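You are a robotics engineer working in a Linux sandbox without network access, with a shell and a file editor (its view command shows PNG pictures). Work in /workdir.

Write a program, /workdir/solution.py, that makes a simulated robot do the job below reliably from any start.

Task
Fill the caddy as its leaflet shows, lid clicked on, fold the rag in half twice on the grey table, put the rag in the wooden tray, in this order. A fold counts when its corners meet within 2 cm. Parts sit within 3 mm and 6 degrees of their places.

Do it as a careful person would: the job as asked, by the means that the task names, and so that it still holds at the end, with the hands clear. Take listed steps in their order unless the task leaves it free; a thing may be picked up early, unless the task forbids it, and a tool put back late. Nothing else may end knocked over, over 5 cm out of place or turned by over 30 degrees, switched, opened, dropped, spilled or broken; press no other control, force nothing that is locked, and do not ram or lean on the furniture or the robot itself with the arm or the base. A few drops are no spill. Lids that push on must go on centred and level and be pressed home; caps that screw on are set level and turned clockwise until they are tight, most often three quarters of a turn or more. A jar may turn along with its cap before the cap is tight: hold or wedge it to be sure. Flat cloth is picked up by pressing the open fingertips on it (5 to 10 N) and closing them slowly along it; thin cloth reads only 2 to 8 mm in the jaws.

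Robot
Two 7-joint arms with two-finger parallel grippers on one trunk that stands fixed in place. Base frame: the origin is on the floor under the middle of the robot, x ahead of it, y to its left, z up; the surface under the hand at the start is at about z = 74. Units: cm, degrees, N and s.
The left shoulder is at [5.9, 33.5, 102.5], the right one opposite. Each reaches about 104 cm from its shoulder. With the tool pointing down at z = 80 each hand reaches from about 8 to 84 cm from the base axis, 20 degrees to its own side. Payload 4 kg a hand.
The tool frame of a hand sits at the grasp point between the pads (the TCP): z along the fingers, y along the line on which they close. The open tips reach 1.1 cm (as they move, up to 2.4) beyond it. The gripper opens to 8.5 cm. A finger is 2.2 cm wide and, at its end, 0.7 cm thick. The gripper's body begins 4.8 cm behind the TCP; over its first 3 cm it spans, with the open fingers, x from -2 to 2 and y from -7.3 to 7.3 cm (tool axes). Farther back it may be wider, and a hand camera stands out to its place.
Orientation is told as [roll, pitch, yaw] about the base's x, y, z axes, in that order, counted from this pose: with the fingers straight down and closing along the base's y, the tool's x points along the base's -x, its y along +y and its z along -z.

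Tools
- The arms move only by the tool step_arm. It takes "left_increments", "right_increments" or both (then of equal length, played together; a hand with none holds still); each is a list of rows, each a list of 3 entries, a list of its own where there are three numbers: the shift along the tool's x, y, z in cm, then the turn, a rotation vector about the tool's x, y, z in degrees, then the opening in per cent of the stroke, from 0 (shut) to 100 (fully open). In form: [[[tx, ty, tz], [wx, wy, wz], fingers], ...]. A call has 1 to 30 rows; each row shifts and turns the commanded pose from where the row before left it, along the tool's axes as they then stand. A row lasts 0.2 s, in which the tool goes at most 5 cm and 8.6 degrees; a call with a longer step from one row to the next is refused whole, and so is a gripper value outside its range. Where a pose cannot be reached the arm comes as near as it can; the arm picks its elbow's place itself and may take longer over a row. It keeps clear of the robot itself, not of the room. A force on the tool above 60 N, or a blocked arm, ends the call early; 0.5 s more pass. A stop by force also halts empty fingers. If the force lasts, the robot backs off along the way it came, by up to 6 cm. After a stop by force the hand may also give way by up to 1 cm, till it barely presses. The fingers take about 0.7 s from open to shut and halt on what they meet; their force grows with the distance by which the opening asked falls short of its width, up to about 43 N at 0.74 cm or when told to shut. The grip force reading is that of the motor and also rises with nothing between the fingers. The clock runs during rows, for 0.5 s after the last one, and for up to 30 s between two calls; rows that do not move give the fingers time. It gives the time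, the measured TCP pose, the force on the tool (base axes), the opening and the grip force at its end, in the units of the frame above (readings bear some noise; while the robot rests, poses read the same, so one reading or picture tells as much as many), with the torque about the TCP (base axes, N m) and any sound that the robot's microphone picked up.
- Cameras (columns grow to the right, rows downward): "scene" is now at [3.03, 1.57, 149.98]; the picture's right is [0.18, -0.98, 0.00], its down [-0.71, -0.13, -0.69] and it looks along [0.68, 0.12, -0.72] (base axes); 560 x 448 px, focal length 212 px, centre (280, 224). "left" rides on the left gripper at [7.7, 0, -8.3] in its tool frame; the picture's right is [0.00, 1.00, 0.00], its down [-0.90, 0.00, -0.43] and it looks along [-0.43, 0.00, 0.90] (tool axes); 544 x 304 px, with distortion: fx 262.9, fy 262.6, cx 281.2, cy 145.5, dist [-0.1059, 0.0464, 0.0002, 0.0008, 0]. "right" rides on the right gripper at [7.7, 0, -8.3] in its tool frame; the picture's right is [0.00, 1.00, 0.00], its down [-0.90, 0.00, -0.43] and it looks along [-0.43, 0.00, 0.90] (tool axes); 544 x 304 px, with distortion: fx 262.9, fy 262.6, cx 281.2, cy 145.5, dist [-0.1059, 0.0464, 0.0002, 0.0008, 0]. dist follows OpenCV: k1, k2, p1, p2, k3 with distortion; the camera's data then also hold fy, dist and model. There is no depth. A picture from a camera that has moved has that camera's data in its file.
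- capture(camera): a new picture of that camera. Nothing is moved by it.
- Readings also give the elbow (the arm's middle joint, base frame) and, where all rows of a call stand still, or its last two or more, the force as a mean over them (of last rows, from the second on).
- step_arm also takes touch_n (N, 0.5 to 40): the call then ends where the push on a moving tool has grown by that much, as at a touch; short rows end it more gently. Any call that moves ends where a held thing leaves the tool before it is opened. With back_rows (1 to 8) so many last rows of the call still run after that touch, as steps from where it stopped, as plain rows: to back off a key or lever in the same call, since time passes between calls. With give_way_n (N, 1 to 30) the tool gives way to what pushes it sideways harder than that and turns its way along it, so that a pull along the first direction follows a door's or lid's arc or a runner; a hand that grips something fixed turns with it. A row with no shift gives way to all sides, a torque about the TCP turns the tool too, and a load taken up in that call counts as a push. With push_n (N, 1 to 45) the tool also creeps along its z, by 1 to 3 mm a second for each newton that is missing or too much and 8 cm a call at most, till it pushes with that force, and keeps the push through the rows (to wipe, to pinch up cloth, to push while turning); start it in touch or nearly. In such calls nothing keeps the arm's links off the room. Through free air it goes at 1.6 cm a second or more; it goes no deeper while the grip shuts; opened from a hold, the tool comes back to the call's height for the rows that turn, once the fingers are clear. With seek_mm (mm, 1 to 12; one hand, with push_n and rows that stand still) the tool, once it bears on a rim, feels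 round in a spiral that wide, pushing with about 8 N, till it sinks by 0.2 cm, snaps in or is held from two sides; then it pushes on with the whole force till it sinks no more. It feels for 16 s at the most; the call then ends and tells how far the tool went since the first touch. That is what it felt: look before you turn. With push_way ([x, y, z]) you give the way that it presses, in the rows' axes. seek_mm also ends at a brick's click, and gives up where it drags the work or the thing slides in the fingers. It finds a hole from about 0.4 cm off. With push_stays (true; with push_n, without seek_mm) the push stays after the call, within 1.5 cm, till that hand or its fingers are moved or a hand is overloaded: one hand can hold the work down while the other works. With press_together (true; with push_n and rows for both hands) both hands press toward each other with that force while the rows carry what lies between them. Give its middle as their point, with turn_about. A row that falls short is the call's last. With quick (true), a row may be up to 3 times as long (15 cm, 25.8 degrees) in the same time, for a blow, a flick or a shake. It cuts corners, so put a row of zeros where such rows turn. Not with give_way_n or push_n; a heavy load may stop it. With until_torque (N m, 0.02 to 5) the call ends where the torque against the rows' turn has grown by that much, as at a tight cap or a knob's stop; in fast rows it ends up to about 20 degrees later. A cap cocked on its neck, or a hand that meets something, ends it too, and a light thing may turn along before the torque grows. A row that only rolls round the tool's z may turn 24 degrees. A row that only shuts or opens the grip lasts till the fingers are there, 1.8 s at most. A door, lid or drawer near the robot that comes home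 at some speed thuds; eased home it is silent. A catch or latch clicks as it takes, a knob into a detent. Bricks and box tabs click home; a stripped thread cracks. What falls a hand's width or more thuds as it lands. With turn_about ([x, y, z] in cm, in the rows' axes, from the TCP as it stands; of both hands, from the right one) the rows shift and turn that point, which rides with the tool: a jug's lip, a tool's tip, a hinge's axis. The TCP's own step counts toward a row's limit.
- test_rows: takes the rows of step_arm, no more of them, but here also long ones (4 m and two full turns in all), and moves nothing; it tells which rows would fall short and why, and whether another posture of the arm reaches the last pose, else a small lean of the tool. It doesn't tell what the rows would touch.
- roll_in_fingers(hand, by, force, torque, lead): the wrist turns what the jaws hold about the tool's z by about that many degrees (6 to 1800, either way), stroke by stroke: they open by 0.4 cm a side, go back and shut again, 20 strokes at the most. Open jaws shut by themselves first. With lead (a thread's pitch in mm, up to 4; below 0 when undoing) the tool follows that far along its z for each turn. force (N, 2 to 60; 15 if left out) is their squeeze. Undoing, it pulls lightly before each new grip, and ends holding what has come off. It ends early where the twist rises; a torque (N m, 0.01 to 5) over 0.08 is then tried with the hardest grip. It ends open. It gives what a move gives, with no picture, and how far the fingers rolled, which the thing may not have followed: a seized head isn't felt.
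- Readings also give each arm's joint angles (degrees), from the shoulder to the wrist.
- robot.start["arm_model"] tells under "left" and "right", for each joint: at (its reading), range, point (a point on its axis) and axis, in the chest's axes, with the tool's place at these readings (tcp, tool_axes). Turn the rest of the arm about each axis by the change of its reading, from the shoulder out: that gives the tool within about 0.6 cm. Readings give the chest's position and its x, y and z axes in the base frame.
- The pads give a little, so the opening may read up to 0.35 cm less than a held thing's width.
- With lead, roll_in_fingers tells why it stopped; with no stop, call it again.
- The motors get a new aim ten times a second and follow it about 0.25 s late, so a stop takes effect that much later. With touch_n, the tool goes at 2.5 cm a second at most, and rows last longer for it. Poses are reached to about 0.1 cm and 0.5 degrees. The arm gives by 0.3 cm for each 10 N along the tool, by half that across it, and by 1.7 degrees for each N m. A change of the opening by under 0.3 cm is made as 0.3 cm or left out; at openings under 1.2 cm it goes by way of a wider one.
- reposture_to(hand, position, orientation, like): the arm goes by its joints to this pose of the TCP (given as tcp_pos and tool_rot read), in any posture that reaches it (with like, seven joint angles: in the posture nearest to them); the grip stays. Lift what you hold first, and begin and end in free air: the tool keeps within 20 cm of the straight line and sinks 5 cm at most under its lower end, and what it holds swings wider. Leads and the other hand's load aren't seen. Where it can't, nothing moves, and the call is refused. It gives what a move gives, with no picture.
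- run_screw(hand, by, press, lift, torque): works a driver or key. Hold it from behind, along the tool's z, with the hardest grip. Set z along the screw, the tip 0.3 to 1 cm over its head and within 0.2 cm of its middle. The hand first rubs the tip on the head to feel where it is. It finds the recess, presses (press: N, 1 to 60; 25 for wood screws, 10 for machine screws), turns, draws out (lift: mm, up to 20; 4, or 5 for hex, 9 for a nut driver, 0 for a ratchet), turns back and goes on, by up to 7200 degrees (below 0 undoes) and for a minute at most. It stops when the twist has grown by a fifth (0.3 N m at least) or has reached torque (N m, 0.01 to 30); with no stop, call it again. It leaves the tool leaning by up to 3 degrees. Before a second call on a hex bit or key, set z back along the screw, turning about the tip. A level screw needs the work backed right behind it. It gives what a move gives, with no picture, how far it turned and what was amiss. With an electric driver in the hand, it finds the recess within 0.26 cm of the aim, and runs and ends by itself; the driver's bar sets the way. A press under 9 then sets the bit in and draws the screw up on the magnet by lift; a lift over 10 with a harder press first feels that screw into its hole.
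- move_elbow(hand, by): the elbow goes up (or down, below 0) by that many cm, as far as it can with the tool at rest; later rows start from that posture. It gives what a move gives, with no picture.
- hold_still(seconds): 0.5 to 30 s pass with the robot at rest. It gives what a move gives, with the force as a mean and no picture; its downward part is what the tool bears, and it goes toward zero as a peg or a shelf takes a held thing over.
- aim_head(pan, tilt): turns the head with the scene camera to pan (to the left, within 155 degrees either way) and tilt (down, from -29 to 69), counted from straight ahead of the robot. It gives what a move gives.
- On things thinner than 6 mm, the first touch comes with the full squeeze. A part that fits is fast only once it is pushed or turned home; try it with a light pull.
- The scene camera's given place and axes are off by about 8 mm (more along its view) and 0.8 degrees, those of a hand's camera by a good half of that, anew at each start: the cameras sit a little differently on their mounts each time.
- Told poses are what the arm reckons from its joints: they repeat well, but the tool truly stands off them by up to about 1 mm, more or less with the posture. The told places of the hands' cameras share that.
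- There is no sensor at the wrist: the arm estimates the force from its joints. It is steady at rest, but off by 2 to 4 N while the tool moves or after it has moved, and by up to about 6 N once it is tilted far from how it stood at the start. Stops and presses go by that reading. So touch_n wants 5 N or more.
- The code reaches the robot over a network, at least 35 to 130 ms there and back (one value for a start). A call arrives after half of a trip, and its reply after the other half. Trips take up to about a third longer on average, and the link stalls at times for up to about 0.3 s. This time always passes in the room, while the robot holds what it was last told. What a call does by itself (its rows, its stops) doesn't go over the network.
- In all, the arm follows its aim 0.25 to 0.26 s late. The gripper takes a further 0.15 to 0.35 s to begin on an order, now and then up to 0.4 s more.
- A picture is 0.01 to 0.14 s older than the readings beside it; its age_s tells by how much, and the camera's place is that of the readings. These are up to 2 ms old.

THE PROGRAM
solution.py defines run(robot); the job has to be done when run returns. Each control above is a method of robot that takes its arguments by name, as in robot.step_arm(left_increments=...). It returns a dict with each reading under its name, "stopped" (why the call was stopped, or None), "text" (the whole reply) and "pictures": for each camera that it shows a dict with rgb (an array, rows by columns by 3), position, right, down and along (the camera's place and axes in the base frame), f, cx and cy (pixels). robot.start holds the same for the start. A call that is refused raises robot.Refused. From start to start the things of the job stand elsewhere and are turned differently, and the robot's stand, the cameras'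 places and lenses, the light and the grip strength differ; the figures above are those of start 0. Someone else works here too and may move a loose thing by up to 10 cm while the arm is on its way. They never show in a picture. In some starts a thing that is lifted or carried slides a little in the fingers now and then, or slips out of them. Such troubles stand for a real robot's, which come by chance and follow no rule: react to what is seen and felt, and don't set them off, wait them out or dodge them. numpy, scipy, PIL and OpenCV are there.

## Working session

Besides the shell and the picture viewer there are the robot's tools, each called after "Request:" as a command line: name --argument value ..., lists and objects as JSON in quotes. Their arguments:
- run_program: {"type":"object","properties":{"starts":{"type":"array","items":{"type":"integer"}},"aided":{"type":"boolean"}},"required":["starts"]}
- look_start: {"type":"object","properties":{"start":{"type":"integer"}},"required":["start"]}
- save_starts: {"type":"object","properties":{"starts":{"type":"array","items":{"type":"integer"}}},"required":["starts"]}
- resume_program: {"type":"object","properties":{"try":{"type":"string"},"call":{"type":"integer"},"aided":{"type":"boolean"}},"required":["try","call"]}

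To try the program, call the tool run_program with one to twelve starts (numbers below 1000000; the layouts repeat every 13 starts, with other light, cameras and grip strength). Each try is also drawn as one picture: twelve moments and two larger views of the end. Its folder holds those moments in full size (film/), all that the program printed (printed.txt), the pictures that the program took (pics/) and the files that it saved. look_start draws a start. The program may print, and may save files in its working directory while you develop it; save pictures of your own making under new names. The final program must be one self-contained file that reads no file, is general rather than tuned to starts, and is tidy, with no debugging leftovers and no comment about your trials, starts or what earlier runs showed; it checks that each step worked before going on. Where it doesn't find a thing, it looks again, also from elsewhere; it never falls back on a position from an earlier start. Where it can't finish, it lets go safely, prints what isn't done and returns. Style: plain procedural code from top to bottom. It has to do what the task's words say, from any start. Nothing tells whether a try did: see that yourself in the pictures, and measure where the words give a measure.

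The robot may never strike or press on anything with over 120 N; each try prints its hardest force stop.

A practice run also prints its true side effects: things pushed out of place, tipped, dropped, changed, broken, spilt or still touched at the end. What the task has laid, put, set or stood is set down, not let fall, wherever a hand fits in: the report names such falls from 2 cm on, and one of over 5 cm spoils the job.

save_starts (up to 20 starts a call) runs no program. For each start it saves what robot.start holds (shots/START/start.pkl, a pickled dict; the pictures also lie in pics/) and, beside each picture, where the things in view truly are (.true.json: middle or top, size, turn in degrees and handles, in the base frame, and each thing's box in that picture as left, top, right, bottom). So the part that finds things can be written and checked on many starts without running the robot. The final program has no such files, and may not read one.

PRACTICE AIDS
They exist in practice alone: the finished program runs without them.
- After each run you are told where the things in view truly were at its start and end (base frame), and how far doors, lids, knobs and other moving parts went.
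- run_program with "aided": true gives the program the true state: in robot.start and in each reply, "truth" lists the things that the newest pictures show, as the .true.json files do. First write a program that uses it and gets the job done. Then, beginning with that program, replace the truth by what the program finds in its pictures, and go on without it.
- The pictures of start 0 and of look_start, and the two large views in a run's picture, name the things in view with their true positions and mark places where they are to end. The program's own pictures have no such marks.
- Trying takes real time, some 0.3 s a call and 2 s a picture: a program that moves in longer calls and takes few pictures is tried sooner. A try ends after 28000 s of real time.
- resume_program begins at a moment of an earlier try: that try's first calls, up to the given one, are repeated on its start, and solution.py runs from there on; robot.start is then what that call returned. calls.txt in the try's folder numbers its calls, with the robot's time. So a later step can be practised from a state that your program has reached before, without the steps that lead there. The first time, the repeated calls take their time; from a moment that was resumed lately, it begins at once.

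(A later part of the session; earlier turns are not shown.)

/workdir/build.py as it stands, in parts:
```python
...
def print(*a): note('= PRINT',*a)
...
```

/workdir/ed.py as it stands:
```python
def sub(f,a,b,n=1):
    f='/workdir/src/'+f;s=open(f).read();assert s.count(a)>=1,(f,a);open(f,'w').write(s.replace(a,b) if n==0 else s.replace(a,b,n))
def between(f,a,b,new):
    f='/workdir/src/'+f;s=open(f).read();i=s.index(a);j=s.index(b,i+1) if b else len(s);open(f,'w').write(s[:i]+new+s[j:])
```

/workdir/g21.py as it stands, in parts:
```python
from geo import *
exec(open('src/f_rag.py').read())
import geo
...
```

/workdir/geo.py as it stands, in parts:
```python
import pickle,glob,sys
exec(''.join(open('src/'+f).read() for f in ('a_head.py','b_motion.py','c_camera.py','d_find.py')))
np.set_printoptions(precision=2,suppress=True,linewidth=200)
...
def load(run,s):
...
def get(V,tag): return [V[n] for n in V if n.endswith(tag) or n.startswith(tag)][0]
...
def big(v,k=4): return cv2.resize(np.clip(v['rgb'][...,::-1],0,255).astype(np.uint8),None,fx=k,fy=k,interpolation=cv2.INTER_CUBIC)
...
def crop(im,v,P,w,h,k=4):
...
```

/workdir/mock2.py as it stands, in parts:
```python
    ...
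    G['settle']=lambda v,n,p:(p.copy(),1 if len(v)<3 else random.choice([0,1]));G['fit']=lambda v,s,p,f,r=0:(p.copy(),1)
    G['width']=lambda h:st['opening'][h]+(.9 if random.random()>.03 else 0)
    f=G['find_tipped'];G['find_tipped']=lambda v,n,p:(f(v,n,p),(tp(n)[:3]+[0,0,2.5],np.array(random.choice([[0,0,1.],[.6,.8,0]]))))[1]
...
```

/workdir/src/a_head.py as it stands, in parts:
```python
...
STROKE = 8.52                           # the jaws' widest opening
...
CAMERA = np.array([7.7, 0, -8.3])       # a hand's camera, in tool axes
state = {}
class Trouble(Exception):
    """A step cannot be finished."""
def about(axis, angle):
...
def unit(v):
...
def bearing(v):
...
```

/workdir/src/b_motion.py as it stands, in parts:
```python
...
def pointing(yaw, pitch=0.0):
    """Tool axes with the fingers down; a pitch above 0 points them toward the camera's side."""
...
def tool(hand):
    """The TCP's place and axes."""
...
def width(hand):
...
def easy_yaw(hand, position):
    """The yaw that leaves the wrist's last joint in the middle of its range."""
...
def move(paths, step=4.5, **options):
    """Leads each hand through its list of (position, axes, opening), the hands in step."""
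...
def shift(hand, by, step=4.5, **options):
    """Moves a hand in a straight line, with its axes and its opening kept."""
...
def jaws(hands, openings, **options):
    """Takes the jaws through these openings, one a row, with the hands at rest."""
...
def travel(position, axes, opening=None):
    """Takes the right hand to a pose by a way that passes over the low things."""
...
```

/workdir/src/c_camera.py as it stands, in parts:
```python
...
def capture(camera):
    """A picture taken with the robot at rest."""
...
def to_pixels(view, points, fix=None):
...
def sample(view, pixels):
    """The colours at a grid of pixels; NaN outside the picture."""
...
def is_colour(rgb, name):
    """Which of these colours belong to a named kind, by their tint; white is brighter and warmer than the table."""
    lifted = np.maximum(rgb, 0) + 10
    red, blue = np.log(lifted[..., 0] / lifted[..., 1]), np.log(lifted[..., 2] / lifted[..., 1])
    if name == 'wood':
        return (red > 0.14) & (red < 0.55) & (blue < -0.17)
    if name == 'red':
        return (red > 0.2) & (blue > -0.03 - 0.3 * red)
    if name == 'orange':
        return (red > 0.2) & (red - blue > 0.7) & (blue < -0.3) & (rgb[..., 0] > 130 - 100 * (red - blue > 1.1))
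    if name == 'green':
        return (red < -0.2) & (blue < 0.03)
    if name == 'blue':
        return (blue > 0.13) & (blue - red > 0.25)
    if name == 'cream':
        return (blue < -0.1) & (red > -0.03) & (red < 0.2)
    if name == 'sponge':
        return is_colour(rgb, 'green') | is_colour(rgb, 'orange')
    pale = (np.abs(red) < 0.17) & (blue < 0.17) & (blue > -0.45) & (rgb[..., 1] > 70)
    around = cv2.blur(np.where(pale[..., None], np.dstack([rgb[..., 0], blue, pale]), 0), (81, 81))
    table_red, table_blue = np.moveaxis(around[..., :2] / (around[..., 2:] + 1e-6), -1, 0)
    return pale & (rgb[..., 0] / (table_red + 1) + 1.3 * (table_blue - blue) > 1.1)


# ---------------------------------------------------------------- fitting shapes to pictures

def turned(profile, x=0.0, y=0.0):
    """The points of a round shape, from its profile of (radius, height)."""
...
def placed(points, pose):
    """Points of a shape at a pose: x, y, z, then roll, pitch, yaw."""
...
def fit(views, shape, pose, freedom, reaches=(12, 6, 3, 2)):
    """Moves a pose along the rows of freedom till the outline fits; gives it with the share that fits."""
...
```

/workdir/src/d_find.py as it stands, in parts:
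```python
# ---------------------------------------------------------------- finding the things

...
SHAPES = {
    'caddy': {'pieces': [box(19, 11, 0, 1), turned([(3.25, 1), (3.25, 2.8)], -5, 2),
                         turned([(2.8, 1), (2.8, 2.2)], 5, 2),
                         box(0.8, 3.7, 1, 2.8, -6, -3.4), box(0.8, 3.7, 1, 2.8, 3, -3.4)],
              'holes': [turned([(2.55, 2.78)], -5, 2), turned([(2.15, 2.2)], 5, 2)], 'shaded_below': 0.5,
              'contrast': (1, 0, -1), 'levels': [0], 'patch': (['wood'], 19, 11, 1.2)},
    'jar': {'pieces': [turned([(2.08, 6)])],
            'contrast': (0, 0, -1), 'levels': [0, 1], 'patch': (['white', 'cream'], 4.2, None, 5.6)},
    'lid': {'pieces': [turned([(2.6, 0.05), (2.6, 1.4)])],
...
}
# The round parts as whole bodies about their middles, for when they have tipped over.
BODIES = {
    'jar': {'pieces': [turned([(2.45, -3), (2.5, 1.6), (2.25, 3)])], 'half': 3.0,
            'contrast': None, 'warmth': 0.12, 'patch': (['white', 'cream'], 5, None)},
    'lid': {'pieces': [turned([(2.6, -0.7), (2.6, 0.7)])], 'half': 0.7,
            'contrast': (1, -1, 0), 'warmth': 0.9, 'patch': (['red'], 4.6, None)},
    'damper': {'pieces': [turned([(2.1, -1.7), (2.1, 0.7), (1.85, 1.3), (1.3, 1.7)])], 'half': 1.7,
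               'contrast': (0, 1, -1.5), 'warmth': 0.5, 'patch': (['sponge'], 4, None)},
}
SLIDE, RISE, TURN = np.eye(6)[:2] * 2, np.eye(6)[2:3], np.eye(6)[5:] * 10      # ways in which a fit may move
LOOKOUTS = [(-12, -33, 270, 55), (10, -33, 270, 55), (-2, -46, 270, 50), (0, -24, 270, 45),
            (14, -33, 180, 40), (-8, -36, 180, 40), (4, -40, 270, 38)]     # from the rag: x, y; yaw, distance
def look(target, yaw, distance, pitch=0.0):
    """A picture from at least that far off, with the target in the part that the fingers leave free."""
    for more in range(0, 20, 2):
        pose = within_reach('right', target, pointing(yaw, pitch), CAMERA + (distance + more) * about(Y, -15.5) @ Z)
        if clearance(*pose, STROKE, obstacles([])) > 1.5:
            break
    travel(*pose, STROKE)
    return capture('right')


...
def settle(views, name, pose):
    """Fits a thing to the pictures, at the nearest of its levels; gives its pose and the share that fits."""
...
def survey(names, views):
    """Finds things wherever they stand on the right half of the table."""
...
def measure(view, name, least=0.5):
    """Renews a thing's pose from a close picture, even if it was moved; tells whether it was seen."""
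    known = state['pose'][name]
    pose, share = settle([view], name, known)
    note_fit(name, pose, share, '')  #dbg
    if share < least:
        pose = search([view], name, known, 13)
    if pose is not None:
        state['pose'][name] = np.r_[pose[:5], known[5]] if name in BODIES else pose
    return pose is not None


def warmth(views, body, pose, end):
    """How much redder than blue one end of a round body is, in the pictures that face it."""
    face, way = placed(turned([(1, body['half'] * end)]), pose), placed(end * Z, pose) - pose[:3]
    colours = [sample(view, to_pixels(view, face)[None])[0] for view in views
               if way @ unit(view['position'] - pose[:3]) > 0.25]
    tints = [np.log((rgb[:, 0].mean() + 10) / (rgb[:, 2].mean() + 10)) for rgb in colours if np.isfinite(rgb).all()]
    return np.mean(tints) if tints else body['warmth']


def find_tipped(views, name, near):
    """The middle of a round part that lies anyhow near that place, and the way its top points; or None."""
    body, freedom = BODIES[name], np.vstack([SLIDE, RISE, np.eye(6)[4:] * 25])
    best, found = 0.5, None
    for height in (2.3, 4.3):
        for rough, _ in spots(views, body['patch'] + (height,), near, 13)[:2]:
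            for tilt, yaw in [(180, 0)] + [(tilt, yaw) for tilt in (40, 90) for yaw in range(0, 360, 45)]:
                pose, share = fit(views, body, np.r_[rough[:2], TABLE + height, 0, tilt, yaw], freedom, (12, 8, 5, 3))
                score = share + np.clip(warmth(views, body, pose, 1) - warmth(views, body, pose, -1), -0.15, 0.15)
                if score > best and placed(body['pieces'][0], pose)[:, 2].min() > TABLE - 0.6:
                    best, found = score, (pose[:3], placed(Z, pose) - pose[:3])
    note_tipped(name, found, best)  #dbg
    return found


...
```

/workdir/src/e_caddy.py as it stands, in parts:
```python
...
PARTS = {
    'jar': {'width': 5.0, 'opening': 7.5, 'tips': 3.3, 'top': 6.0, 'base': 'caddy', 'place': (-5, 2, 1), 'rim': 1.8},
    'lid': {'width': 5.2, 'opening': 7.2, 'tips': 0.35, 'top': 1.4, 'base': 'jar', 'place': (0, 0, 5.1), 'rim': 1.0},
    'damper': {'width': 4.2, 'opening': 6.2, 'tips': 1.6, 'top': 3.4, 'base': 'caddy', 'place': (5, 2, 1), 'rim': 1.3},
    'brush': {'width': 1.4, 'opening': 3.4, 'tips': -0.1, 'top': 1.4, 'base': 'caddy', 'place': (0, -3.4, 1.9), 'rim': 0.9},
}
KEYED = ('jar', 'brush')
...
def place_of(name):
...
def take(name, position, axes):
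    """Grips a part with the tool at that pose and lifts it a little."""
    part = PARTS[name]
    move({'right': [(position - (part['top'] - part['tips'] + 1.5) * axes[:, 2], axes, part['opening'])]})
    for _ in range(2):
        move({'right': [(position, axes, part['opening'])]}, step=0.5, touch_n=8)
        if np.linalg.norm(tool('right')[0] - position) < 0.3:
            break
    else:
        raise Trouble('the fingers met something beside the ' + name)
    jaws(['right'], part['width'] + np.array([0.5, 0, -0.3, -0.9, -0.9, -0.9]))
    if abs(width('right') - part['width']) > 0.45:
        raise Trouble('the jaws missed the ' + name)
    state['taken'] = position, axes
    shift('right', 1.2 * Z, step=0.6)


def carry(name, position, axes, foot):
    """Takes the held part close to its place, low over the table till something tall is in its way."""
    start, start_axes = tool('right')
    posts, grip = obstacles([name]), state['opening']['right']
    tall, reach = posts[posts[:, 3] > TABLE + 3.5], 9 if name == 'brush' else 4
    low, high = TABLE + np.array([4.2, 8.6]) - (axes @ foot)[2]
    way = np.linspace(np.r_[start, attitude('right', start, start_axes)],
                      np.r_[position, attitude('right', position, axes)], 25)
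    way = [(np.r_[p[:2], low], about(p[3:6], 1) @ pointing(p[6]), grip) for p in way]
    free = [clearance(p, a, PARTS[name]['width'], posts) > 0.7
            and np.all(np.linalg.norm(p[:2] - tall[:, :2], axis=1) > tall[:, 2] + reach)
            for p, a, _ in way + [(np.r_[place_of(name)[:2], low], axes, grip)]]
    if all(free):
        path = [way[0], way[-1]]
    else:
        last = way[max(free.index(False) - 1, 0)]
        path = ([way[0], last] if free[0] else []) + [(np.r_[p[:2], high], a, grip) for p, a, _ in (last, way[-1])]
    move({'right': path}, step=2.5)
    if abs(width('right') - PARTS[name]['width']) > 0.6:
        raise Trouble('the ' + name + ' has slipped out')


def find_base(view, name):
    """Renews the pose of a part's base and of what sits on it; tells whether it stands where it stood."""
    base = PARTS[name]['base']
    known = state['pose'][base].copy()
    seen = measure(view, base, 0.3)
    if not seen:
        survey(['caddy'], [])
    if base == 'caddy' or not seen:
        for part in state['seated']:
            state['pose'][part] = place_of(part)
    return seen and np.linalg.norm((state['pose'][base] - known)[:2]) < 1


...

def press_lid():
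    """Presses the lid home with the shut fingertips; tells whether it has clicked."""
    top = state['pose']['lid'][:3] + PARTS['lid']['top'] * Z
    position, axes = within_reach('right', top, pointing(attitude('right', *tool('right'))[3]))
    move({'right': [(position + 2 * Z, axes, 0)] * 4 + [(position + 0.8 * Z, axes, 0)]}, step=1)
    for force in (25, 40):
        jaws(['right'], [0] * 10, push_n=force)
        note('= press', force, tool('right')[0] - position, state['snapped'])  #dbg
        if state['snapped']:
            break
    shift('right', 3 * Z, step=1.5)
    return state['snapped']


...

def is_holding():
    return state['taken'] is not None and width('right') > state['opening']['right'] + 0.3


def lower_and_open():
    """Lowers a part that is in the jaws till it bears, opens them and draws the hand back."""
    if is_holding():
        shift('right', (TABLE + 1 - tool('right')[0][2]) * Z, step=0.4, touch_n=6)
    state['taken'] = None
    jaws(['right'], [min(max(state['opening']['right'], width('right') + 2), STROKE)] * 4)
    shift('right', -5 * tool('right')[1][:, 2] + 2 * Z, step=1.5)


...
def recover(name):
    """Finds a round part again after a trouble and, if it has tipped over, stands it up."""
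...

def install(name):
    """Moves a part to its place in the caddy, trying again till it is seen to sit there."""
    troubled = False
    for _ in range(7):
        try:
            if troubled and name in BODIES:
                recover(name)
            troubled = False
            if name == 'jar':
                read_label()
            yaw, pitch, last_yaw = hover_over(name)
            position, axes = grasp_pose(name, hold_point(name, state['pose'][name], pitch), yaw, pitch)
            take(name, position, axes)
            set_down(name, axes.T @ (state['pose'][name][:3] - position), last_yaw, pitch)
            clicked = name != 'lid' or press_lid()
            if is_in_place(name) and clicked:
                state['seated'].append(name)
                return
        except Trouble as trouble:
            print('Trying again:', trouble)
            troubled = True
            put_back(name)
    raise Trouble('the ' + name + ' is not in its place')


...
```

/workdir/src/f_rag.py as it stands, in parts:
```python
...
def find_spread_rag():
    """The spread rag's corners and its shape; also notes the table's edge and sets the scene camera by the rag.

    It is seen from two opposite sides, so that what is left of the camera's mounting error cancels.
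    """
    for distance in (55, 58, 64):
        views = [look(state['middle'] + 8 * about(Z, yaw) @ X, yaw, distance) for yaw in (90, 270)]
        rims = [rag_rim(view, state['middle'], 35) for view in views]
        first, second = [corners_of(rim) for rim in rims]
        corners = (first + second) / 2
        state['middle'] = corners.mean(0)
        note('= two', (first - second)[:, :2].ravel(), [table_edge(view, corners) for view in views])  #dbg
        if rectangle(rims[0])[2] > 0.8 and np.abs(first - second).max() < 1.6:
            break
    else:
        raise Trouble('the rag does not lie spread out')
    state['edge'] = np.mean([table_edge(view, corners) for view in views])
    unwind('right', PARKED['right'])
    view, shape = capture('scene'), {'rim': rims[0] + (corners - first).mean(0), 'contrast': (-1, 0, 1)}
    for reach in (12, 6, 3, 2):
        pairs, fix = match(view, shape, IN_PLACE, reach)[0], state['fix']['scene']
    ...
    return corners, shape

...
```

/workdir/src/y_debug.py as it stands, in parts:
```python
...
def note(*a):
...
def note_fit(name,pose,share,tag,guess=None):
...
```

View /workdir/v/a.png

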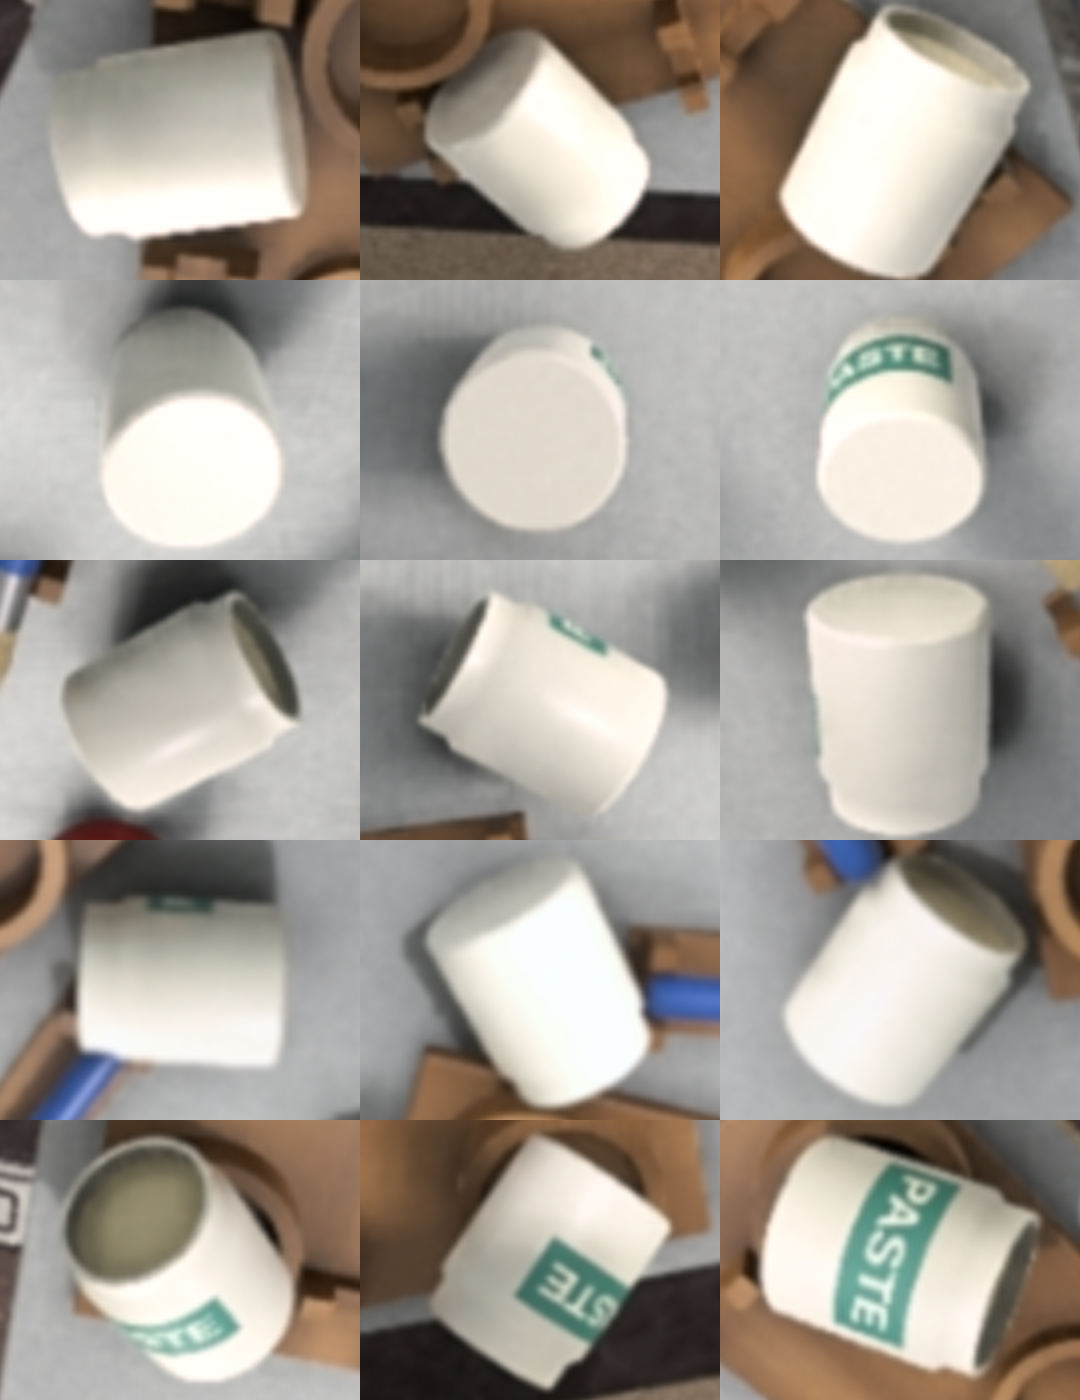

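```bash
cd /workdir && python3 - <<'E'
from ed import *
f='d_find.py'
sub(f,"    travel(*pose, STROKE)\n","    travel(*pose)\n")
between(f,"# The round parts as whole bodies","SLIDE, RISE, TURN",'''# The round parts as whole bodies about their middles, for when they have tipped over.
# The top is told from the foot by its tint: weights of the logs of red, green and blue, and an offset.
BODIES = {
    'jar': {'pieces': [turned([(2.4, -3), (2.5, -2.8), (2.5, 1.8)]), turned([(2.25, 1.5), (2.25, 3)])], 'half': 3.0,
            'contrast': None, 'top tint': (0, 2, -2, -0.2), 'patch': (['white', 'cream'], 5, None)},
    'lid': {'pieces': [turned([(2.6, -0.7), (2.6, 0.7)])], 'half': 0.7,
            'contrast': (1, -1, 0), 'top tint': (0, 0, 0, 0.1), 'patch': (['red'], 4.6, None)},
    'damper': {'pieces': [turned([(2.1, -1.7), (2.1, 0.7), (1.85, 1.3), (1.3, 1.7)])], 'half': 1.7,
               'contrast': (0, 1, -1.5), 'top tint': (1, -1, 0, 0), 'patch': (['sponge'], 4, None)},
}
''')
between(f,"def warmth(","def find_tipped",'''def looks_like_top(views, body, pose, end):
    """Above 0 if one end of a round body has the tint of its top in the pictures that face it, below 0 if not."""
    face, way = placed(turned([(0.9, body['half'] * end)]), pose), placed(end * Z, pose) - pose[:3]
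    colours = [sample(view, to_pixels(view, face)[None])[0].mean(0) for view in views
               if way @ unit(view['position'] - pose[:3]) > 0.25]
    tints = [np.r_[np.log(rgb + 10), 1] @ body['top tint'] for rgb in colours if np.isfinite(rgb).all()]
    return np.clip(np.mean(tints), -0.12, 0.12) if tints else 0


''')
sub(f,"score = share + np.clip(warmth(views, body, pose, 1) - warmth(views, body, pose, -1), -0.15, 0.15)","score = share + looks_like_top(views, body, pose, 1) - looks_like_top(views, body, pose, -1)")
sub(f,"for height in (2.3, 4.3):","for height in (2.7, 4.3):")
sub(f,'''    pose, share = settle([view], name, known)
''','''    pose, share = settle([view], name, known)
    if share < 0.6:
        nearer = fit([view], SHAPES[name], known, SLIDE, (40, 25, 12))[0]
        pose, share = max((pose, share), settle([view], name, nearer), key=lambda found: found[1])
''')
f='e_caddy.py'
sub(f,"jaws(['right'], part['width'] + np.array([0.5, 0, -0.3, -0.9, -0.9, -0.9]))","jaws(['right'], np.maximum(part['width'] + np.array([0.5, 0, -0.3, -0.9, -1.5, -1.5]), 0.5))")
sub(f,"    if abs(width('right') - PARTS[name]['width']) > 0.6:\n","    if not is_holding():\n")
between(f,"def is_holding","def lower_and_open","")
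sub(f,"def carry(name","""def is_holding():
    return state['taken'] is not None and width('right') > state['opening']['right'] + 0.4


def carry(name""")
between(f,"def find_base(","def press_lid",'''def renew_seated():
    for name in state['seated']:
        state['pose'][name] = place_of(name)


def find_base(view, name):
    """Renews the pose of a part's base and of what sits on it; tells whether it stands where it stood."""
    base = PARTS[name]['base']
    known = state['pose'][base].copy()
    if not measure(view, base, 0.3):
        raise Trouble('the ' + base + ' is not where it was seen')
    if base == 'caddy':
        renew_seated()
    return np.linalg.norm((state['pose'][base] - known)[:2]) < 1


def held_foot(view, name, foot):
    """Where the held part's foot is, in tool axes, now that it may have slid in the fingers."""
    position, axes = tool('right')
    guess = np.r_[position + axes @ foot, 0, 0, place_of(name)[5]]
    tries = [(sunk, (6, 3, 2)) for sunk in np.arange(-0.5, 2.1, 0.5)] + [(0, (20, 10, 5, 3, 2))]
    held, share = max((fit([view], SHAPES[name], guess - np.r_[sunk * Z, 0, 0, 0], np.eye(6)[:3] * 0.5, reaches)
                       for sunk, reaches in tries), key=lambda found: found[1])
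    note_fit(name, held, share, 'held', guess)  #dbg
    return axes.T @ (held[:3] - position) if share > 0.3 else foot


def line_up(name, foot, last_yaw, pitch):
    """Sees the held part and its place in one picture; gives the tool pose that seats the part."""
    planned = place_of(name)[5]
    for _ in range(4):
        axes = pointing(last_yaw + (place_of(name)[5] - planned) * (name in KEYED), pitch)
        carry(name, place_of(name)[:3] - axes @ (CAMERA + 14 * about(Y, -8.5) @ Z), axes, foot)
        view = capture('right')
        foot = held_foot(view, name, foot)
        if find_base(view, name):
            axes = pointing(last_yaw + (place_of(name)[5] - planned) * (name in KEYED), pitch)
            return place_of(name)[:3] - axes @ foot, axes, foot
    raise Trouble('the caddy cannot be measured')


def is_on_rim(name, foot):
    position, axes = tool('right')
    return (position + axes @ foot)[2] > place_of(name)[2] + 0.15 + PARTS[name]['rim'] / 2


def set_down(name, foot, last_yaw, pitch):
    """Lowers the held part into its place, feeling for it if it bears on the rim, and lets go."""
    part, grip = PARTS[name], state['opening']['right']
    for _ in range(3):
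        position, axes, foot = line_up(name, foot, last_yaw, pitch)
        move({'right': [(np.r_[position[:2], tool('right')[0][2]], axes, grip)]}, step=2)
        move({'right': [(position + (part['rim'] + 0.8) * Z, axes, grip)]}, step=2)
        for _ in range(3):
            move({'right': [(position - 0.8 * Z, axes, grip)]}, step=0.25, touch_n=6)
            note('= touch', name, tool('right')[0] - position, state['reply']['right_wrist_force'], state['snapped'])  #dbg
            if not is_on_rim(name, foot) or state['reply']['right_wrist_force'][2] > 4:
                break
        if is_on_rim(name, foot):
            foot = held_foot(capture('right'), name, foot)
        if is_on_rim(name, foot):
            jaws(['right'], [grip] * 5, push_n=10, seek_mm=5, push_way=(axes.T @ -Z).tolist())
            note('= SEEK', name, tool('right')[0] - position, state['reply']['stopped'])  #dbg
        if not is_on_rim(name, foot):
            jaws(['right'], part['width'] + np.array([0, 1.2, 1.2, 1.2]))
            state['taken'], state['pose'][name] = None, place_of(name)
            shift('right', (part['top'] - part['tips'] + 1.5) * Z, step=1.5)
            return
        shift('right', 2 * Z, step=1)
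    raise Trouble('the ' + name + ' does not go into its place')


''')
sub(f,'''            if troubled and name in BODIES:
                recover(name)
''','''            if troubled:
                find_caddy_again()
            if troubled and name in BODIES:
                recover(name)
''')
sub(f,"def install(name):",'''def find_caddy_again():
    caddy = state['pose']['caddy'][:3]
    if not measure(look(caddy, easy_yaw('right', caddy), 40, 10), 'caddy', 0.4):
        survey(['caddy'], [])
    renew_seated()


def install(name):''')
f='f_rag.py'
sub(f,"state['middle'] + 8 * about(Z, yaw) @ X","state['middle'] - 8 * about(Z, yaw) @ X")
sub(f,"    for distance in (55, 58, 64):\n","    jaws(['right'], [STROKE] * 3)\n    for distance in (55, 58, 64):\n")
E
cat > g20.py <<'E'
from geo import *
import geo,time
def note_tipped(name,found,sc): geo.SC=sc
geo.note_tipped=note_tipped
for run,s,n in [('035',55,k) for k in (17,29,32,35,41,44,47)]+[('034',65,12),('034',69,12),('034',69,24)]:
    V=load(run,s);vs=[get(V,'%02d'%i) for i in (n-2,n-1,n)];t=vs[1]['T']['paste jar'];c=np.array(t['centre']);t0=time.time();f=find_tipped(vs,'jar',c+[2,1,0])
    print(s,n,t['tilt'],t['yaw'],'->',f and (f[0]-c,round(np.degrees(np.arccos(f[1][2]))),round(bearing(f[1]))),round(geo.SC,2),round(time.time()-t0))
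E
python3 g20.py; python3 build.py && python3 mock2.py 4 0 5
```

```text
55 17 16 -58.0 -> (array([ 0.06,  0.84, -0.23]), 15, -126) 1.03 8
55 29 91 -47.0 -> (array([0.06, 0.22, 0.39]), 102, -136) 0.81 9
55 32 180 -40.0 -> (array([0.08, 0.05, 0.23]), 178, -156) 0.9 9
55 35 180 175.0 -> (array([-0.36, -0.1 ,  0.46]), 12, 14) 0.83 9
55 41 180 -120.0 -> (array([0.19, 0.23, 0.19]), 174, -177) 0.89 9
55 44 180 -179.0 -> (array([-0.41,  0.22,  0.63]), 166, 4) 0.87 9
55 47 90 153.0 -> (array([4.44, 5.39, 2.33]), 118, -149) 0.74 9
65 12 90 -45.0 -> (array([-0.08, -0.06,  0.01]), 89, -135) 1.15 7
69 12 65 24.0 -> (array([ 0.18, -0.19, -0.06]), 77, 134) 0.88 9
69 24 59 39.0 -> (array([-0.23, -0.01, -0.31]), 47, 131) 0.96 9
1359 lines
= stand jar [  1.78 180.     0.   128.83   0.  ]
= PRINT Trying again: the jaws missed the jar
= stand jar [  1.78 180.     0.   128.83   0.  ]
= PRINT Trying again: the jaws missed the jar
= stand jar [  0.59 233.13 -24.   128.83  56.  ]
= PRINT Trying again: the jaws missed the jar
= PRINT Trying again: the jaws missed the jar
!! GAVE UP the jar is not in its place
= PRINT Trying again: the jaws missed the jar
= PRINT Trying again: the jaws missed the jar
= stand jar [ -0.07 180.    32.   128.83  32.  ]
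= PRINT Trying again: the jaws missed the jar
= PRINT Trying again: the jaws missed the jar
= stand jar [ -2.4   53.13  -8.   328.83 -24.  ]
= PRINT Trying again: the jaws missed the jar
!! GAVE UP the jar is not in its place
= stand jar [ -0.7   53.13   0.    50.8  -24.  ]
= PRINT Trying again: the jaws missed the jar
= stand jar [  0.8 180.   40.  240.8  40. ]
= PRINT Trying again: the jaws missed the jar
= PRINT Trying again: the jaws missed the jar
= stand jar [ -0.7   53.13   0.    50.8  -24.  ]
= PRINT Trying again: the jaws missed the jar
!! GAVE UP the jar is not in its place
mock ok 4 175.6 []
mock ok 0 192.2 []
mock ok 5 169.0 []
```

```bash
cd /workdir && sed -i "s/+(.9 if random/+((1.5 if st['opening'][h]>.6 else .9) if random/" mock2.py && python3 - <<'E'
from ed import *
f='c_camera.py'
between(f,"    pale = (np.abs(red)","# -------",'''    pale = (np.abs(red) < 0.17) & (blue < 0.17) & (blue > -0.45) & (rgb[..., 1] > 70)
    around = cv2.blur(np.where(pale[..., None], np.dstack([rgb[..., 0], red - blue, pale]), 0), (81, 81))
    light, warmth = np.moveaxis(around[..., :2] / (around[..., 2:] + 1e-6), -1, 0)
    if name == 'warm':
        return pale & (red - blue - warmth > 0.035)
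    return pale & (rgb[..., 0] / (light + 1) + red - blue - warmth > 1.1)


''')
sub(f,'by their tint; white is brighter and warmer than the table.','by their tint; warm and white are judged against the table.')
sub('d_find.py',"(['white', 'cream'], 5, None)","(['white', 'warm'], 5, None)")
sub('d_find.py',"(['white', 'cream'], 4.2,","(['white', 'cream', 'warm'], 4.2,")
E
python3 g20.py; python3 g18.py | cut -c1-70
```

```text
55 17 16 -58.0 -> (array([ 0.07,  0.61, -0.27]), 10, -150) 1.03 9
55 29 91 -47.0 -> (array([-7.63,  8.15,  1.52]), 92, -5) 0.83 9
55 32 180 -40.0 -> (array([ 0.22, -0.05,  0.12]), 174, 142) 0.95 9
55 35 180 175.0 -> (array([-0.27,  0.15,  0.61]), 169, 15) 0.9 9
55 41 180 -120.0 -> (array([-0.37, -0.01,  0.31]), 168, 24) 0.94 9
55 44 180 -179.0 -> (array([-0.41,  0.22,  0.63]), 166, 4) 0.87 9
55 47 90 153.0 -> (array([0.01, 0.04, 0.15]), 93, 63) 1.02 9
65 12 90 -45.0 -> (array([-0.08, -0.06,  0.01]), 89, -135) 1.15 7
69 12 65 24.0 -> (array([ 0.08, -0.34,  0.01]), 76, 127) 0.87 9
69 24 59 39.0 -> (array([-0.23, -0.01, -0.33]), 46, 132) 0.97 10
032_start52     *0.94/0.84 0.56/0.17 0.52/0.36 0.50/0.37 0.41/0.20 0.3
032_start53     *0.98/0.54 0.63/0.09 0.58/0.28 0.52/0.16 0.48/0.23 0.4
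032_start54     *0.86/0.77 0.73/0.11 0.55/0.28 0.52/0.12 0.51/0.17 0.4
032_start55     *0.73/0.98 0.59/0.08 0.58/0.00 0.56/0.35 0.56/0.42 0.5
032_start56     *0.99/0.64 0.56/0.11 0.53/0.26 0.48/0.30 0.45/0.18 0.4
032_start57     *0.89/0.98 0.58/0.37 0.52/0.35 0.52/0.10 0.48/0.10 0.4
032_start58     *0.93/0.68 0.61/0.10 0.60/0.20 0.49/0.16 0.43/0.14 0.4
032_start59     *0.88/0.39 0.67/0.36 0.63/0.22 0.63/0.00 0.56/0.09 0.5
032_start60     *0.88/0.44 0.55/0.31 0.48/0.26 0.44/0.53 0.40/0.28 0.4
032_start61     0.90/0.50 0.61/0.11 0.57/0.30 0.55/0.15 0.54/0.38 0.44
032_start62     *0.92/0.50 0.59/0.19 0.55/0.20 0.55/0.24 0.49/0.27 0.4
032_start63     *0.94/0.86 0.56/0.11 0.52/0.24 0.48/0.23 0.40/0.14 0.3
runs/033_start63 none
034_start55     *0.73/0.96 0.59/0.07 0.58/0.00 0.57/0.32 0.56/0.29 0.5
034_start58     *0.93/0.66 0.60/0.24 0.60/0.27 0.51/0.10 0.49/0.19 0.4
034_start61     0.89/0.65 0.60/0.12 0.57/0.18 0.56/0.39 0.56/0.38 0.44
034_start63     *0.92/0.85 0.53/0.12 0.53/0.24 0.48/0.24 0.40/0.11 0.3
034_start65     *0.89/0.90 0.61/0.20 0.57/0.19 0.56/0.03 0.46/0.16 0.4
034_start66     *0.88/0.72 0.72/0.05 0.46/0.33 0.43/0.10 0.41/0.17 0.3
034_start69     *0.97/0.98 0.58/0.34 0.57/0.21 0.56/0.23 0.56/0.06 0.5
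034_start70     *0.94/0.72 0.56/0.12 0.43/0.12 0.41/0.12 0.35/0.23 0.3
```

```bash
cd /workdir && python3 - <<'E'
from ed import *
f='d_find.py'
sub(f,"    best, found = 0.5, None\n    for height in (2.7, 4.3):\n        for rough, _ in","    best, found = 0.8, None\n    for height in (2.7, 4.3):\n        for rough, colours_fit in")
sub(f,"score = share + looks_like_top(views, body, pose, 1) - looks_like_top(views, body, pose, -1)","score = share + colours_fit / 2 + sum(end * looks_like_top(views, body, pose, end) for end in (1, -1))")
E
python3 g20.py; python3 build.py && python3 mock2.py 4 0 5
```

```text
55 17 16 -58.0 -> (array([ 0.06,  0.84, -0.23]), 15, -126) 1.44 9
55 29 91 -47.0 -> (array([0.06, 0.22, 0.39]), 102, -136) 1.17 9
55 32 180 -40.0 -> (array([0.08, 0.05, 0.23]), 178, -156) 1.35 7
55 35 180 175.0 -> (array([-0.36, -0.1 ,  0.46]), 12, 14) 1.26 6
55 41 180 -120.0 -> (array([-0.37, -0.01,  0.31]), 168, 24) 1.37 7
55 44 180 -179.0 -> (array([-0.41,  0.22,  0.63]), 166, 4) 1.29 7
55 47 90 153.0 -> (array([0.01, 0.04, 0.15]), 93, 63) 1.39 7
65 12 90 -45.0 -> (array([-0.06, -0.02,  0.09]), 91, -135) 1.54 6
69 12 65 24.0 -> (array([ 0.08, -0.34,  0.01]), 76, 127) 1.16 7
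69 24 59 39.0 -> (array([-0.23, -0.01, -0.33]), 46, 132) 1.2 9
1361 lines
= TRAY w 0.9 3.9 seen [-21.  -27.8] true [  2.7 -32.1] 03 [-30.   -1.9] 12 [-30.  -2.] top [-3.5 36. ] MAX 47.8 h 74.3
= TRAY w 0.9 3.9 seen [-20.5 -42.8] true [  1. -36.] 03 [-30.   -0.2] 12 [-30.   -0.2] top [-1.4 36.2] MAX 47.7 h 74.3
= PRINT Trying again: the jaws missed the brush
= TRAY w 0.9 3.9 seen [-20.9 -32.6] true [  1.4 -38.8] 03 [-29.5  -5.8] 12 [-29.4  -5.7] top [-8.  35.3] MAX 47.7 h 74.3
mock ok 4 202.1 ['jar', 'lid', 'damper', 'brush']
mock ok 0 201.8 ['jar', 'lid', 'damper', 'brush']
mock ok 5 215.6 ['jar', 'lid', 'damper', 'brush']
```

Request:
run_program --starts '[52,55,58,61]' --aided true

```text
start 52: the program ran to its end; ended at 441 s after 250 calls; force stops 0; side effects: none; picture: runs/036_start52/film.png
truly, at the start (base frame, cm): paste caddy middle [49.2, -24.7, 75.4], turned -88.0 degrees; paste jar middle [71.3, -11.2, 77.0], turned 64.0 degrees; sponge damper middle [70.8, -19.3, 75.7], turned -79.0 degrees; round brush middle [60.2, -26.9, 75.9], turned -76.0 degrees; jar lid middle [80.4, -25.3, 74.7], turned -108.0 degrees; rag middle [59.5, 10.2, 74.1], its own corners [[44.0, 29.0, 74.1], [44.1, -7.2, 74.1], [74.1, -8.0, 74.1], [74.0, 28.2, 74.3]], 100% lying open; grey table top [70.3, 11.0, 74.0], turned -90.0 degrees; wooden tray top [59.3, 46.5, 74.5], turned -90.0 degrees; brush rest middle [59.7, -25.4, 74.9], turned -76.0 degrees; wooden tray middle [59.3, 46.5, 75.5], turned -90.0 degrees; leaflet middle [88.9, 11.3, 87.3], turned -91.0 degrees
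truly, at the end (base frame, cm): paste caddy middle [49.2, -24.6, 75.4], turned -88.0 degrees; paste jar middle [51.1, -19.5, 78.0], turned -88.0 degrees; sponge damper middle [51.4, -29.5, 76.7], turned -59.0 degrees; round brush middle [45.8, -24.9, 76.6], turned -88.0 degrees; jar lid middle [51.1, -19.5, 80.8], turned -99.0 degrees; rag middle [59.5, 46.5, 75.7], its own corners [[50.0, 38.5, 75.6], [66.4, 51.9, 76.1], [50.6, 38.9, 74.6], [51.0, 38.8, 75.9]], 25% lying open; grey table top [70.3, 11.0, 74.0], turned -90.0 degrees; wooden tray top [59.3, 46.5, 74.5], turned -90.0 degrees; light switch rocker middle [86.0, 62.3, 119.3], turned to 7.0 degrees (shut -7.0, open 7.0); wooden tray middle [59.3, 46.5, 75.5], turned -90.0 degrees; brush rest middle [59.7, -25.4, 74.9], turned -76.0 degrees
truly, parts that move: light switch rocker turns from -7 (shut) to 7 (open) degrees: 7 at the start, 7 to 7 on the way, 7 at the end

start 55: the program ran to its end; ended at 341 s after 177 calls; force stops 0; side effects: none; picture: runs/036_start55/film.png
truly, at the start (base frame, cm): paste caddy middle [45.9, -30.1, 75.4], turned -63.0 degrees; paste jar middle [67.7, -31.6, 77.0], turned 69.0 degrees; sponge damper middle [80.6, -36.9, 75.7], turned -163.0 degrees; round brush middle [60.0, -30.7, 75.9], turned -80.0 degrees; jar lid middle [69.1, -44.3, 74.7], turned 120.0 degrees; rag middle [56.0, 3.4, 74.1], its own corners [[40.9, 22.5, 74.1], [40.2, -13.7, 74.1], [70.2, -15.1, 74.1], [70.9, 21.1, 74.3]], 100% lying open; grey table top [65.3, 1.0, 74.0], turned -90.0 degrees; wooden tray top [54.3, 36.5, 74.5], turned -90.0 degrees; brush rest middle [59.6, -29.3, 74.9], turned -80.0 degrees
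truly, at the end (base frame, cm): paste caddy middle [45.9, -30.1, 75.4], turned -63.0 degrees; paste jar middle [45.4, -24.8, 78.0], turned -64.0 degrees; sponge damper middle [50.0, -33.6, 76.7], turned 167.0 degrees; round brush middle [42.8, -31.7, 76.6], turned -63.0 degrees; jar lid middle [45.4, -24.8, 80.8], turned 139.0 degrees; rag middle [55.5, 36.5, 75.5], its own corners [[45.5, 29.1, 74.9], [62.4, 43.0, 74.9], [45.4, 29.7, 74.6], [46.0, 29.6, 74.8]], 25% lying open; grey table top [65.3, 1.0, 74.0], turned -90.0 degrees; wooden tray top [54.3, 36.5, 74.5], turned -90.0 degrees; light switch rocker middle [81.0, 52.4, 119.3], turned to 7.0 degrees (shut -7.0, open 7.0); wooden tray middle [54.3, 36.5, 75.5], turned -90.0 degrees; brush rest middle [59.7, -29.2, 74.9], turned -80.0 degrees
truly, parts that move: light switch rocker turns from -7 (shut) to 7 (open) degrees: 7 at the start, 7 to 7 on the way, 7 at the end

start 58: the program ran to its end; ended at 380 s after 194 calls; force stops 0; side effects: none; picture: runs/036_start58/film.png
truly, at the start (base frame, cm): paste caddy middle [34.9, -36.4, 75.4], turned -76.0 degrees; paste jar middle [56.5, -43.9, 77.0], turned 159.0 degrees; sponge damper middle [48.9, -49.3, 75.7], turned 84.0 degrees; round brush middle [51.8, -30.7, 75.9], turned -109.0 degrees; jar lid middle [70.3, -31.9, 74.7], turned -17.0 degrees; rag middle [46.5, -6.0, 74.1], its own corners [[30.4, 12.3, 74.1], [31.6, -23.9, 74.1], [61.6, -23.8, 74.1], [60.4, 12.5, 74.3]], 100% lying open; grey table top [55.3, -4.0, 74.0], turned -90.0 degrees; wooden tray top [44.3, 31.5, 74.5], turned -90.0 degrees; brush rest middle [52.1, -29.2, 74.9], turned -109.0 degrees; leaflet middle [72.6, 1.4, 87.3], turned -87.0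 degrees; wooden tray middle [44.3, 31.5, 75.5], turned -90.0 degrees
truly, at the end (base frame, cm): paste caddy middle [35.0, -36.4, 75.4], turned -76.0 degrees; paste jar middle [35.7, -31.0, 78.0], turned -76.0 degrees; sponge damper middle [38.2, -40.7, 76.7], turned 74.0 degrees; round brush middle [31.7, -37.4, 76.6], turned -76.0 degrees; jar lid middle [35.7, -31.0, 80.8], turned -8.0 degrees; rag middle [44.0, 29.6, 75.2], its own corners [[35.0, 22.2, 74.7], [36.2, 22.7, 74.6], [35.5, 23.1, 74.6], [35.7, 22.7, 74.7]], 25% lying open; grey table top [55.3, -4.0, 74.0], turned -90.0 degrees; wooden tray top [44.3, 31.5, 74.5], turned -90.0 degrees; wooden tray middle [44.3, 31.5, 75.5], turned -90.0 degrees; brush rest middle [52.1, -29.2, 74.9], turned -109.0 degrees
truly, parts that move: light switch rocker turns from -7 (shut) to 7 (open) degrees: 7 at the start, 7 to 7 on the way, 7 at the end

start 61: the program ran to its end; ended at 388 s after 202 calls; force stops 0; side effects: none; picture: runs/036_start61/film.png
truly, at the start (base frame, cm): paste caddy middle [47.0, -28.0, 75.4], turned -72.0 degrees; paste jar middle [75.1, -22.7, 77.0], turned -108.0 degrees; sponge damper middle [66.7, -17.1, 75.7], turned -170.0 degrees; round brush middle [63.6, -31.2, 75.9], turned -125.0 degrees; jar lid middle [80.5, -33.9, 74.7], turned -42.0 degrees; rag middle [55.8, 8.2, 74.1], its own corners [[39.7, 26.5, 74.1], [40.9, -9.7, 74.1], [71.0, -9.5, 74.1], [69.8, 26.6, 74.3]], 100% lying open; grey table top [65.3, 6.0, 74.0], turned -90.0 degrees; wooden tray top [54.3, 41.5, 74.5], turned -90.0 degrees; brush rest middle [64.3, -29.9, 74.9], turned -125.0 degrees; leaflet middle [84.2, 18.6, 87.3], turned -87.0 degrees; wooden tray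 middle [54.3, 41.5, 75.5], turned -90.0 degrees
truly, at the end (base frame, cm): paste caddy middle [47.1, -28.0, 75.4], turned -72.0 degrees; paste jar middle [47.5, -22.5, 78.0], turned -71.0 degrees; sponge damper middle [50.6, -32.1, 76.7], turned -80.0 degrees; round brush middle [43.9, -29.0, 76.6], turned -72.0 degrees; jar lid middle [47.5, -22.5, 80.8], turned -32.0 degrees; rag middle [53.3, 41.8, 75.0], its own corners [[44.1, 34.7, 75.0], [45.2, 35.6, 74.6], [44.3, 35.8, 74.7], [44.5, 35.4, 74.8]], 26% lying open; grey table top [65.3, 6.0, 74.0], turned -90.0 degrees; wooden tray top [54.3, 41.5, 74.5], turned -90.0 degrees; wooden tray middle [54.3, 41.5, 75.5], turned -90.0 degrees; brush rest middle [64.3, -29.9, 74.9], turned -125.0 degrees
```

```bash
cd /workdir && cat > lc.sh <<'E'
#!/bin/bash
for d in $(ls -d runs/$1_start* | sort -t t -k3 -n); do grep -hE '^(== |= (two|spread|still|PRINT|END|SEEK|once|tail|FOLD|slid|lifted|TRAY|fit [0-9]* tray|tipped|stand|X)|!!)' $d/log.txt | sed 's/np.float64//g; s/  */ /g; s/\[ /[/g' | cut -c1-${2:-220}; done
E
chmod +x lc.sh; ./lc.sh 036
```

```text
== start 52
= END jar [-0.03 0.08 -0. ] 0.0 lid [-5.03 2.08 1. ] damper [-0.03 0.03 -0. ] brush [0.18 -0.01 -0. ] 0.0
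= two [0. 0.2 -0.07 0.07 0. 0.2 -0.07 0.2 ] [(40.060761828186465), (40.181036142695596)]
= spread 1.0 err [-0. -0.2 -0. 0.3 -0.3 0.4 -0.3 -0.1] edge -0.18
= still there 0.7121212121212122
= once w 0.25 2.45 seen [-0.1 -0. ] true [0.4 0.2] 03 [-0.9 -0.1] 12 [-0.9 -0.5]
= tail w 0.25 0.28 seen [3.4 2.9] true [4.6 2.6] 03 [-1. -0.] 12 [2.6 -0.3]
= FOLD w 2.35 2.4 seen [-0.3 -0.8] true [1. -1.2] 03 [-1.1 -0. ] 12 [2.9 0.2] top [-0.5 -0.2] MAX 2.9 h 77.1 [-2.34 19.23 15.24 0.92]
= fit 42 tray search 0.99 err [-0.29 0.33 0. ] -0.1
= slid w 7.67 2.4 seen [-0.1 -0.3] true [1.4 -0.3] 03 [-1.2 0.2] 12 [2.7 0.2] top [-0.9 0. ] MAX 2.9 h 77.0 [-1.4 19.42 15.37 0.82]
= lifted w 1.05 0.33 seen [0. 0.] true [10.8 9.4] 03 [-1.3 -0. ] 12 [15.8 -0. ] top [-7.6 0. ] MAX 24.5 h 95.2
= fit 45 tray search 0.57 err [-0.3 0.38 0. ] -0.1
= TRAY w 0.0 2.4 seen [-20.5 -40.9] true [-4.4 -4.2] 03 [-1. -0.3] 12 [15.3 13.5] top [-7.8 -7. ] MAX 21.2 h 78.7
== start 55
= END jar [0.05 -0.04 -0. ] -1.0 lid [-4.95 1.96 1. ] damper [-0.02 0.06 -0. ] brush [0.02 -0.09 -0. ] 0.0
= two [-0.07 0.2 0. 0.2 0. 0.2 0. 0.07] [(35.253831632635524), (35.34354446492826)]
= spread 1.0 err [0.2 -0.1 0.2 0.3 -0.2 0.3 -0.1 -0.1] edge -0.00
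= still there 0.7045454545454546
= once w 0.23 2.44 seen [-0.1 0.2] true [0.4 0.3] 03 [-0.6 -0.4] 12 [-0.8 -0.4]
= tail w 0.23 0.23 seen [3.8 1.6] true [4.9 2.4] 03 [-0.7 -0.2] 12 [2.8 2.1]
= FOLD w 2.44 2.44 seen [-0.2 -0.5] true [0.9 -0.3] 03 [-0.7 -0.3] 12 [2.7 2.3] top [-0.3 -1.6] MAX 3.6 h 77.8 [-4.09 19.22 15.32 0.91]
= fit 30 tray search 0.78 err [-0.05 -0.09 0. ] -0.1
= slid w 7.68 2.44 seen [-0.4 -0.4] true [1.2 0.3] 03 [-0.7 -0.4] 12 [2.4 2.2] top [-0.7 -1.4] MAX 3.5 h 77.7 [-3.67 19.65 15.4 0.74]
= lifted w 0.88 0.33 seen [0. 0.] true [10.7 9.5] 03 [-0.6 -0.4] 12 [15.7 0. ] top [-7.3 -0.2] MAX 22.3 h 95.5
= fit 33 tray search 0.45 err [-0.09 -0.1 0. ] -0.1
= TRAY w 0.0 2.44 seen [-20.8 -32.4] true [-4.3 -3.9] 03 [-0.5 -0.5] 12 [16.5 13.9] top [-7.9 -7.3] MAX 21.9 h 78.8
== start 58
= END jar [-0.07 -0.01 -0. ] 0.0 lid [-5.07 1.99 1. ] damper [-0.05 0.06 -0. ] brush [0.17 -0.04 -0. ] 0.0
= two [0.2 -0.2 0. -0.13 0. -0.13 0. -0.13] [(25.324613321216034), (25.2622385460689)]
= spread 0.9847328244274809 err [0.3 -0.4 0.3 0.3 -0.2 0.4 -0.1 -0.3] edge -0.01
= still there 0.6412213740458015
= once w 0.28 2.39 seen [-0.3 0.7] true [0. 0.7] 03 [-0.5 -0.3] 12 [-0.8 -0.3]
= tail w 0.28 0.28 seen [4.7 2.2] true [4.5 2. ] 03 [-0.5 -0.3] 12 [0.8 -0.4]
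= FOLD w 2.37 2.44 seen [-0.2 -0.4] true [-0.2 -0.4] 03 [-0.7 -0.3] 12 [0.7 -0.3] top [0. -0.4] MAX 1.4 h 76.6 [-6.61 18.18 15.05 0.94]
= fit 33 tray search 0.42 err [-0.35 1.17 0. ] -0.4
= slid w 7.68 2.44 seen [0. -0.1] true [0.6 -0. ] 03 [-1. -0.2] 12 [0.7 -0.3] top [-0.4 -0.3] MAX 1.3 h 76.6 [-6.42 18.62 15.09 0.6 ]
= lifted w 0.6 0.39 seen [0. 0.] true [7.1 9.3] 03 [-0.9 -0.2] 12 [0.8 -0.1] top [-0.6 -0.4] MAX 1.8 h 96.2
= fit 36 tray search 0.43 err [-0.49 1.15 0. ] -0.3
= TRAY w 0.0 2.44 seen [-20.6 -28.2] true [-7.9 -8. ] 03 [-0.7 -0.5] 12 [0.7 -0.4] top [-0.5 -0.5] MAX 1.3 h 78.2
== start 61
= PRINT Trying again: the jar is not where it was seen
= END jar [-0.11 0.08 -0. ] 1.0 lid [-5.11 2.08 1. ] damper [-0.02 0.06 -0. ] brush [-0.04 0.05 -0. ] 0.0
= two [-0.2 -0.2 -0.2 0. -0.2 0. -0.13 -0.13] [(35.153814292233264), (35.302247076408406)]
= spread 1.0 err [0.2 -0.5 0.1 0. -0.3 -0. -0.2 -0.5] edge -0.07
= still there 0.7251908396946565
= once w 0.25 2.4 seen [-0. -0.4] true [0.2 0.1] 03 [-0.6 -0.6] 12 [-0.7 -0.5]
= tail w 0.25 0.25 seen [4.6 1.2] true [4.6 0.9] 03 [-0.7 -0.3] 12 [0.8 -0.3]
= FOLD w 2.45 2.35 seen [0.6 -1.1] true [0.4 -0.8] 03 [-0.8 -0.5] 12 [0.8 -0.3] top [0.7 -0.8] MAX 1.7 h 77.3 [-4.86 18.41 15.31 0.93]
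= fit 35 tray search 0.51 err [0.13 -0.18 0. ] 0.2
= slid w 7.72 2.35 seen [-1.1 0.3] true [0.2 0.5] 03 [-0.8 -0.6] 12 [0.7 -0.3] top [-0.3 -0.6] MAX 1.4 h 77.3 [-4.48 18.41 15.85 0.79]
= lifted w 0.33 0.4 seen [0. 0.] true [5.4 10.2] 03 [-0.6 -0.4] 12 [1. -0.2] top [-0.5 -0.5] MAX 1.8 h 94.8
!! GAVE UP the tray cannot be found
```

```bash
cd /workdir && cat > g23.py <<'E'
from geo import *
import sys
run=sys.argv[1];tags=sys.argv[3].split(',');rows=[]
for s in sys.argv[2].split(','):
    V=load(run,s);row=[]
    for tag in tags:
        for k in [k for k in V if tag in k and V[k]['camera']=='scene'][:2]:
            v=V[k];c=np.array(v['T']['rag']['own_corners']);im=big(v,4)
            for i,q in enumerate(to_pixels(v,c)): cv2.circle(im,tuple(((q+.5)*4).astype(int).tolist()),2,[(0,0,255),(0,255,0),(0,255,255),(255,0,255)][i],-1)
            row.append(crop(im,v,np.array(v['T']['rag']['centre'])*[1,1,0]+[-3,0,76],380,400))
    rows.append(np.hstack(row))
w=max(r.shape[1] for r in rows);cv2.imwrite('v/a.png',np.vstack([cv2.copyMakeBorder(r,0,0,0,w-r.shape[1],0) for r in rows]))
E
rm -f v/a.png; python3 g23.py 036 52,55,58 fold_once,fold_again,find_folded
```

```text
(no output)
```

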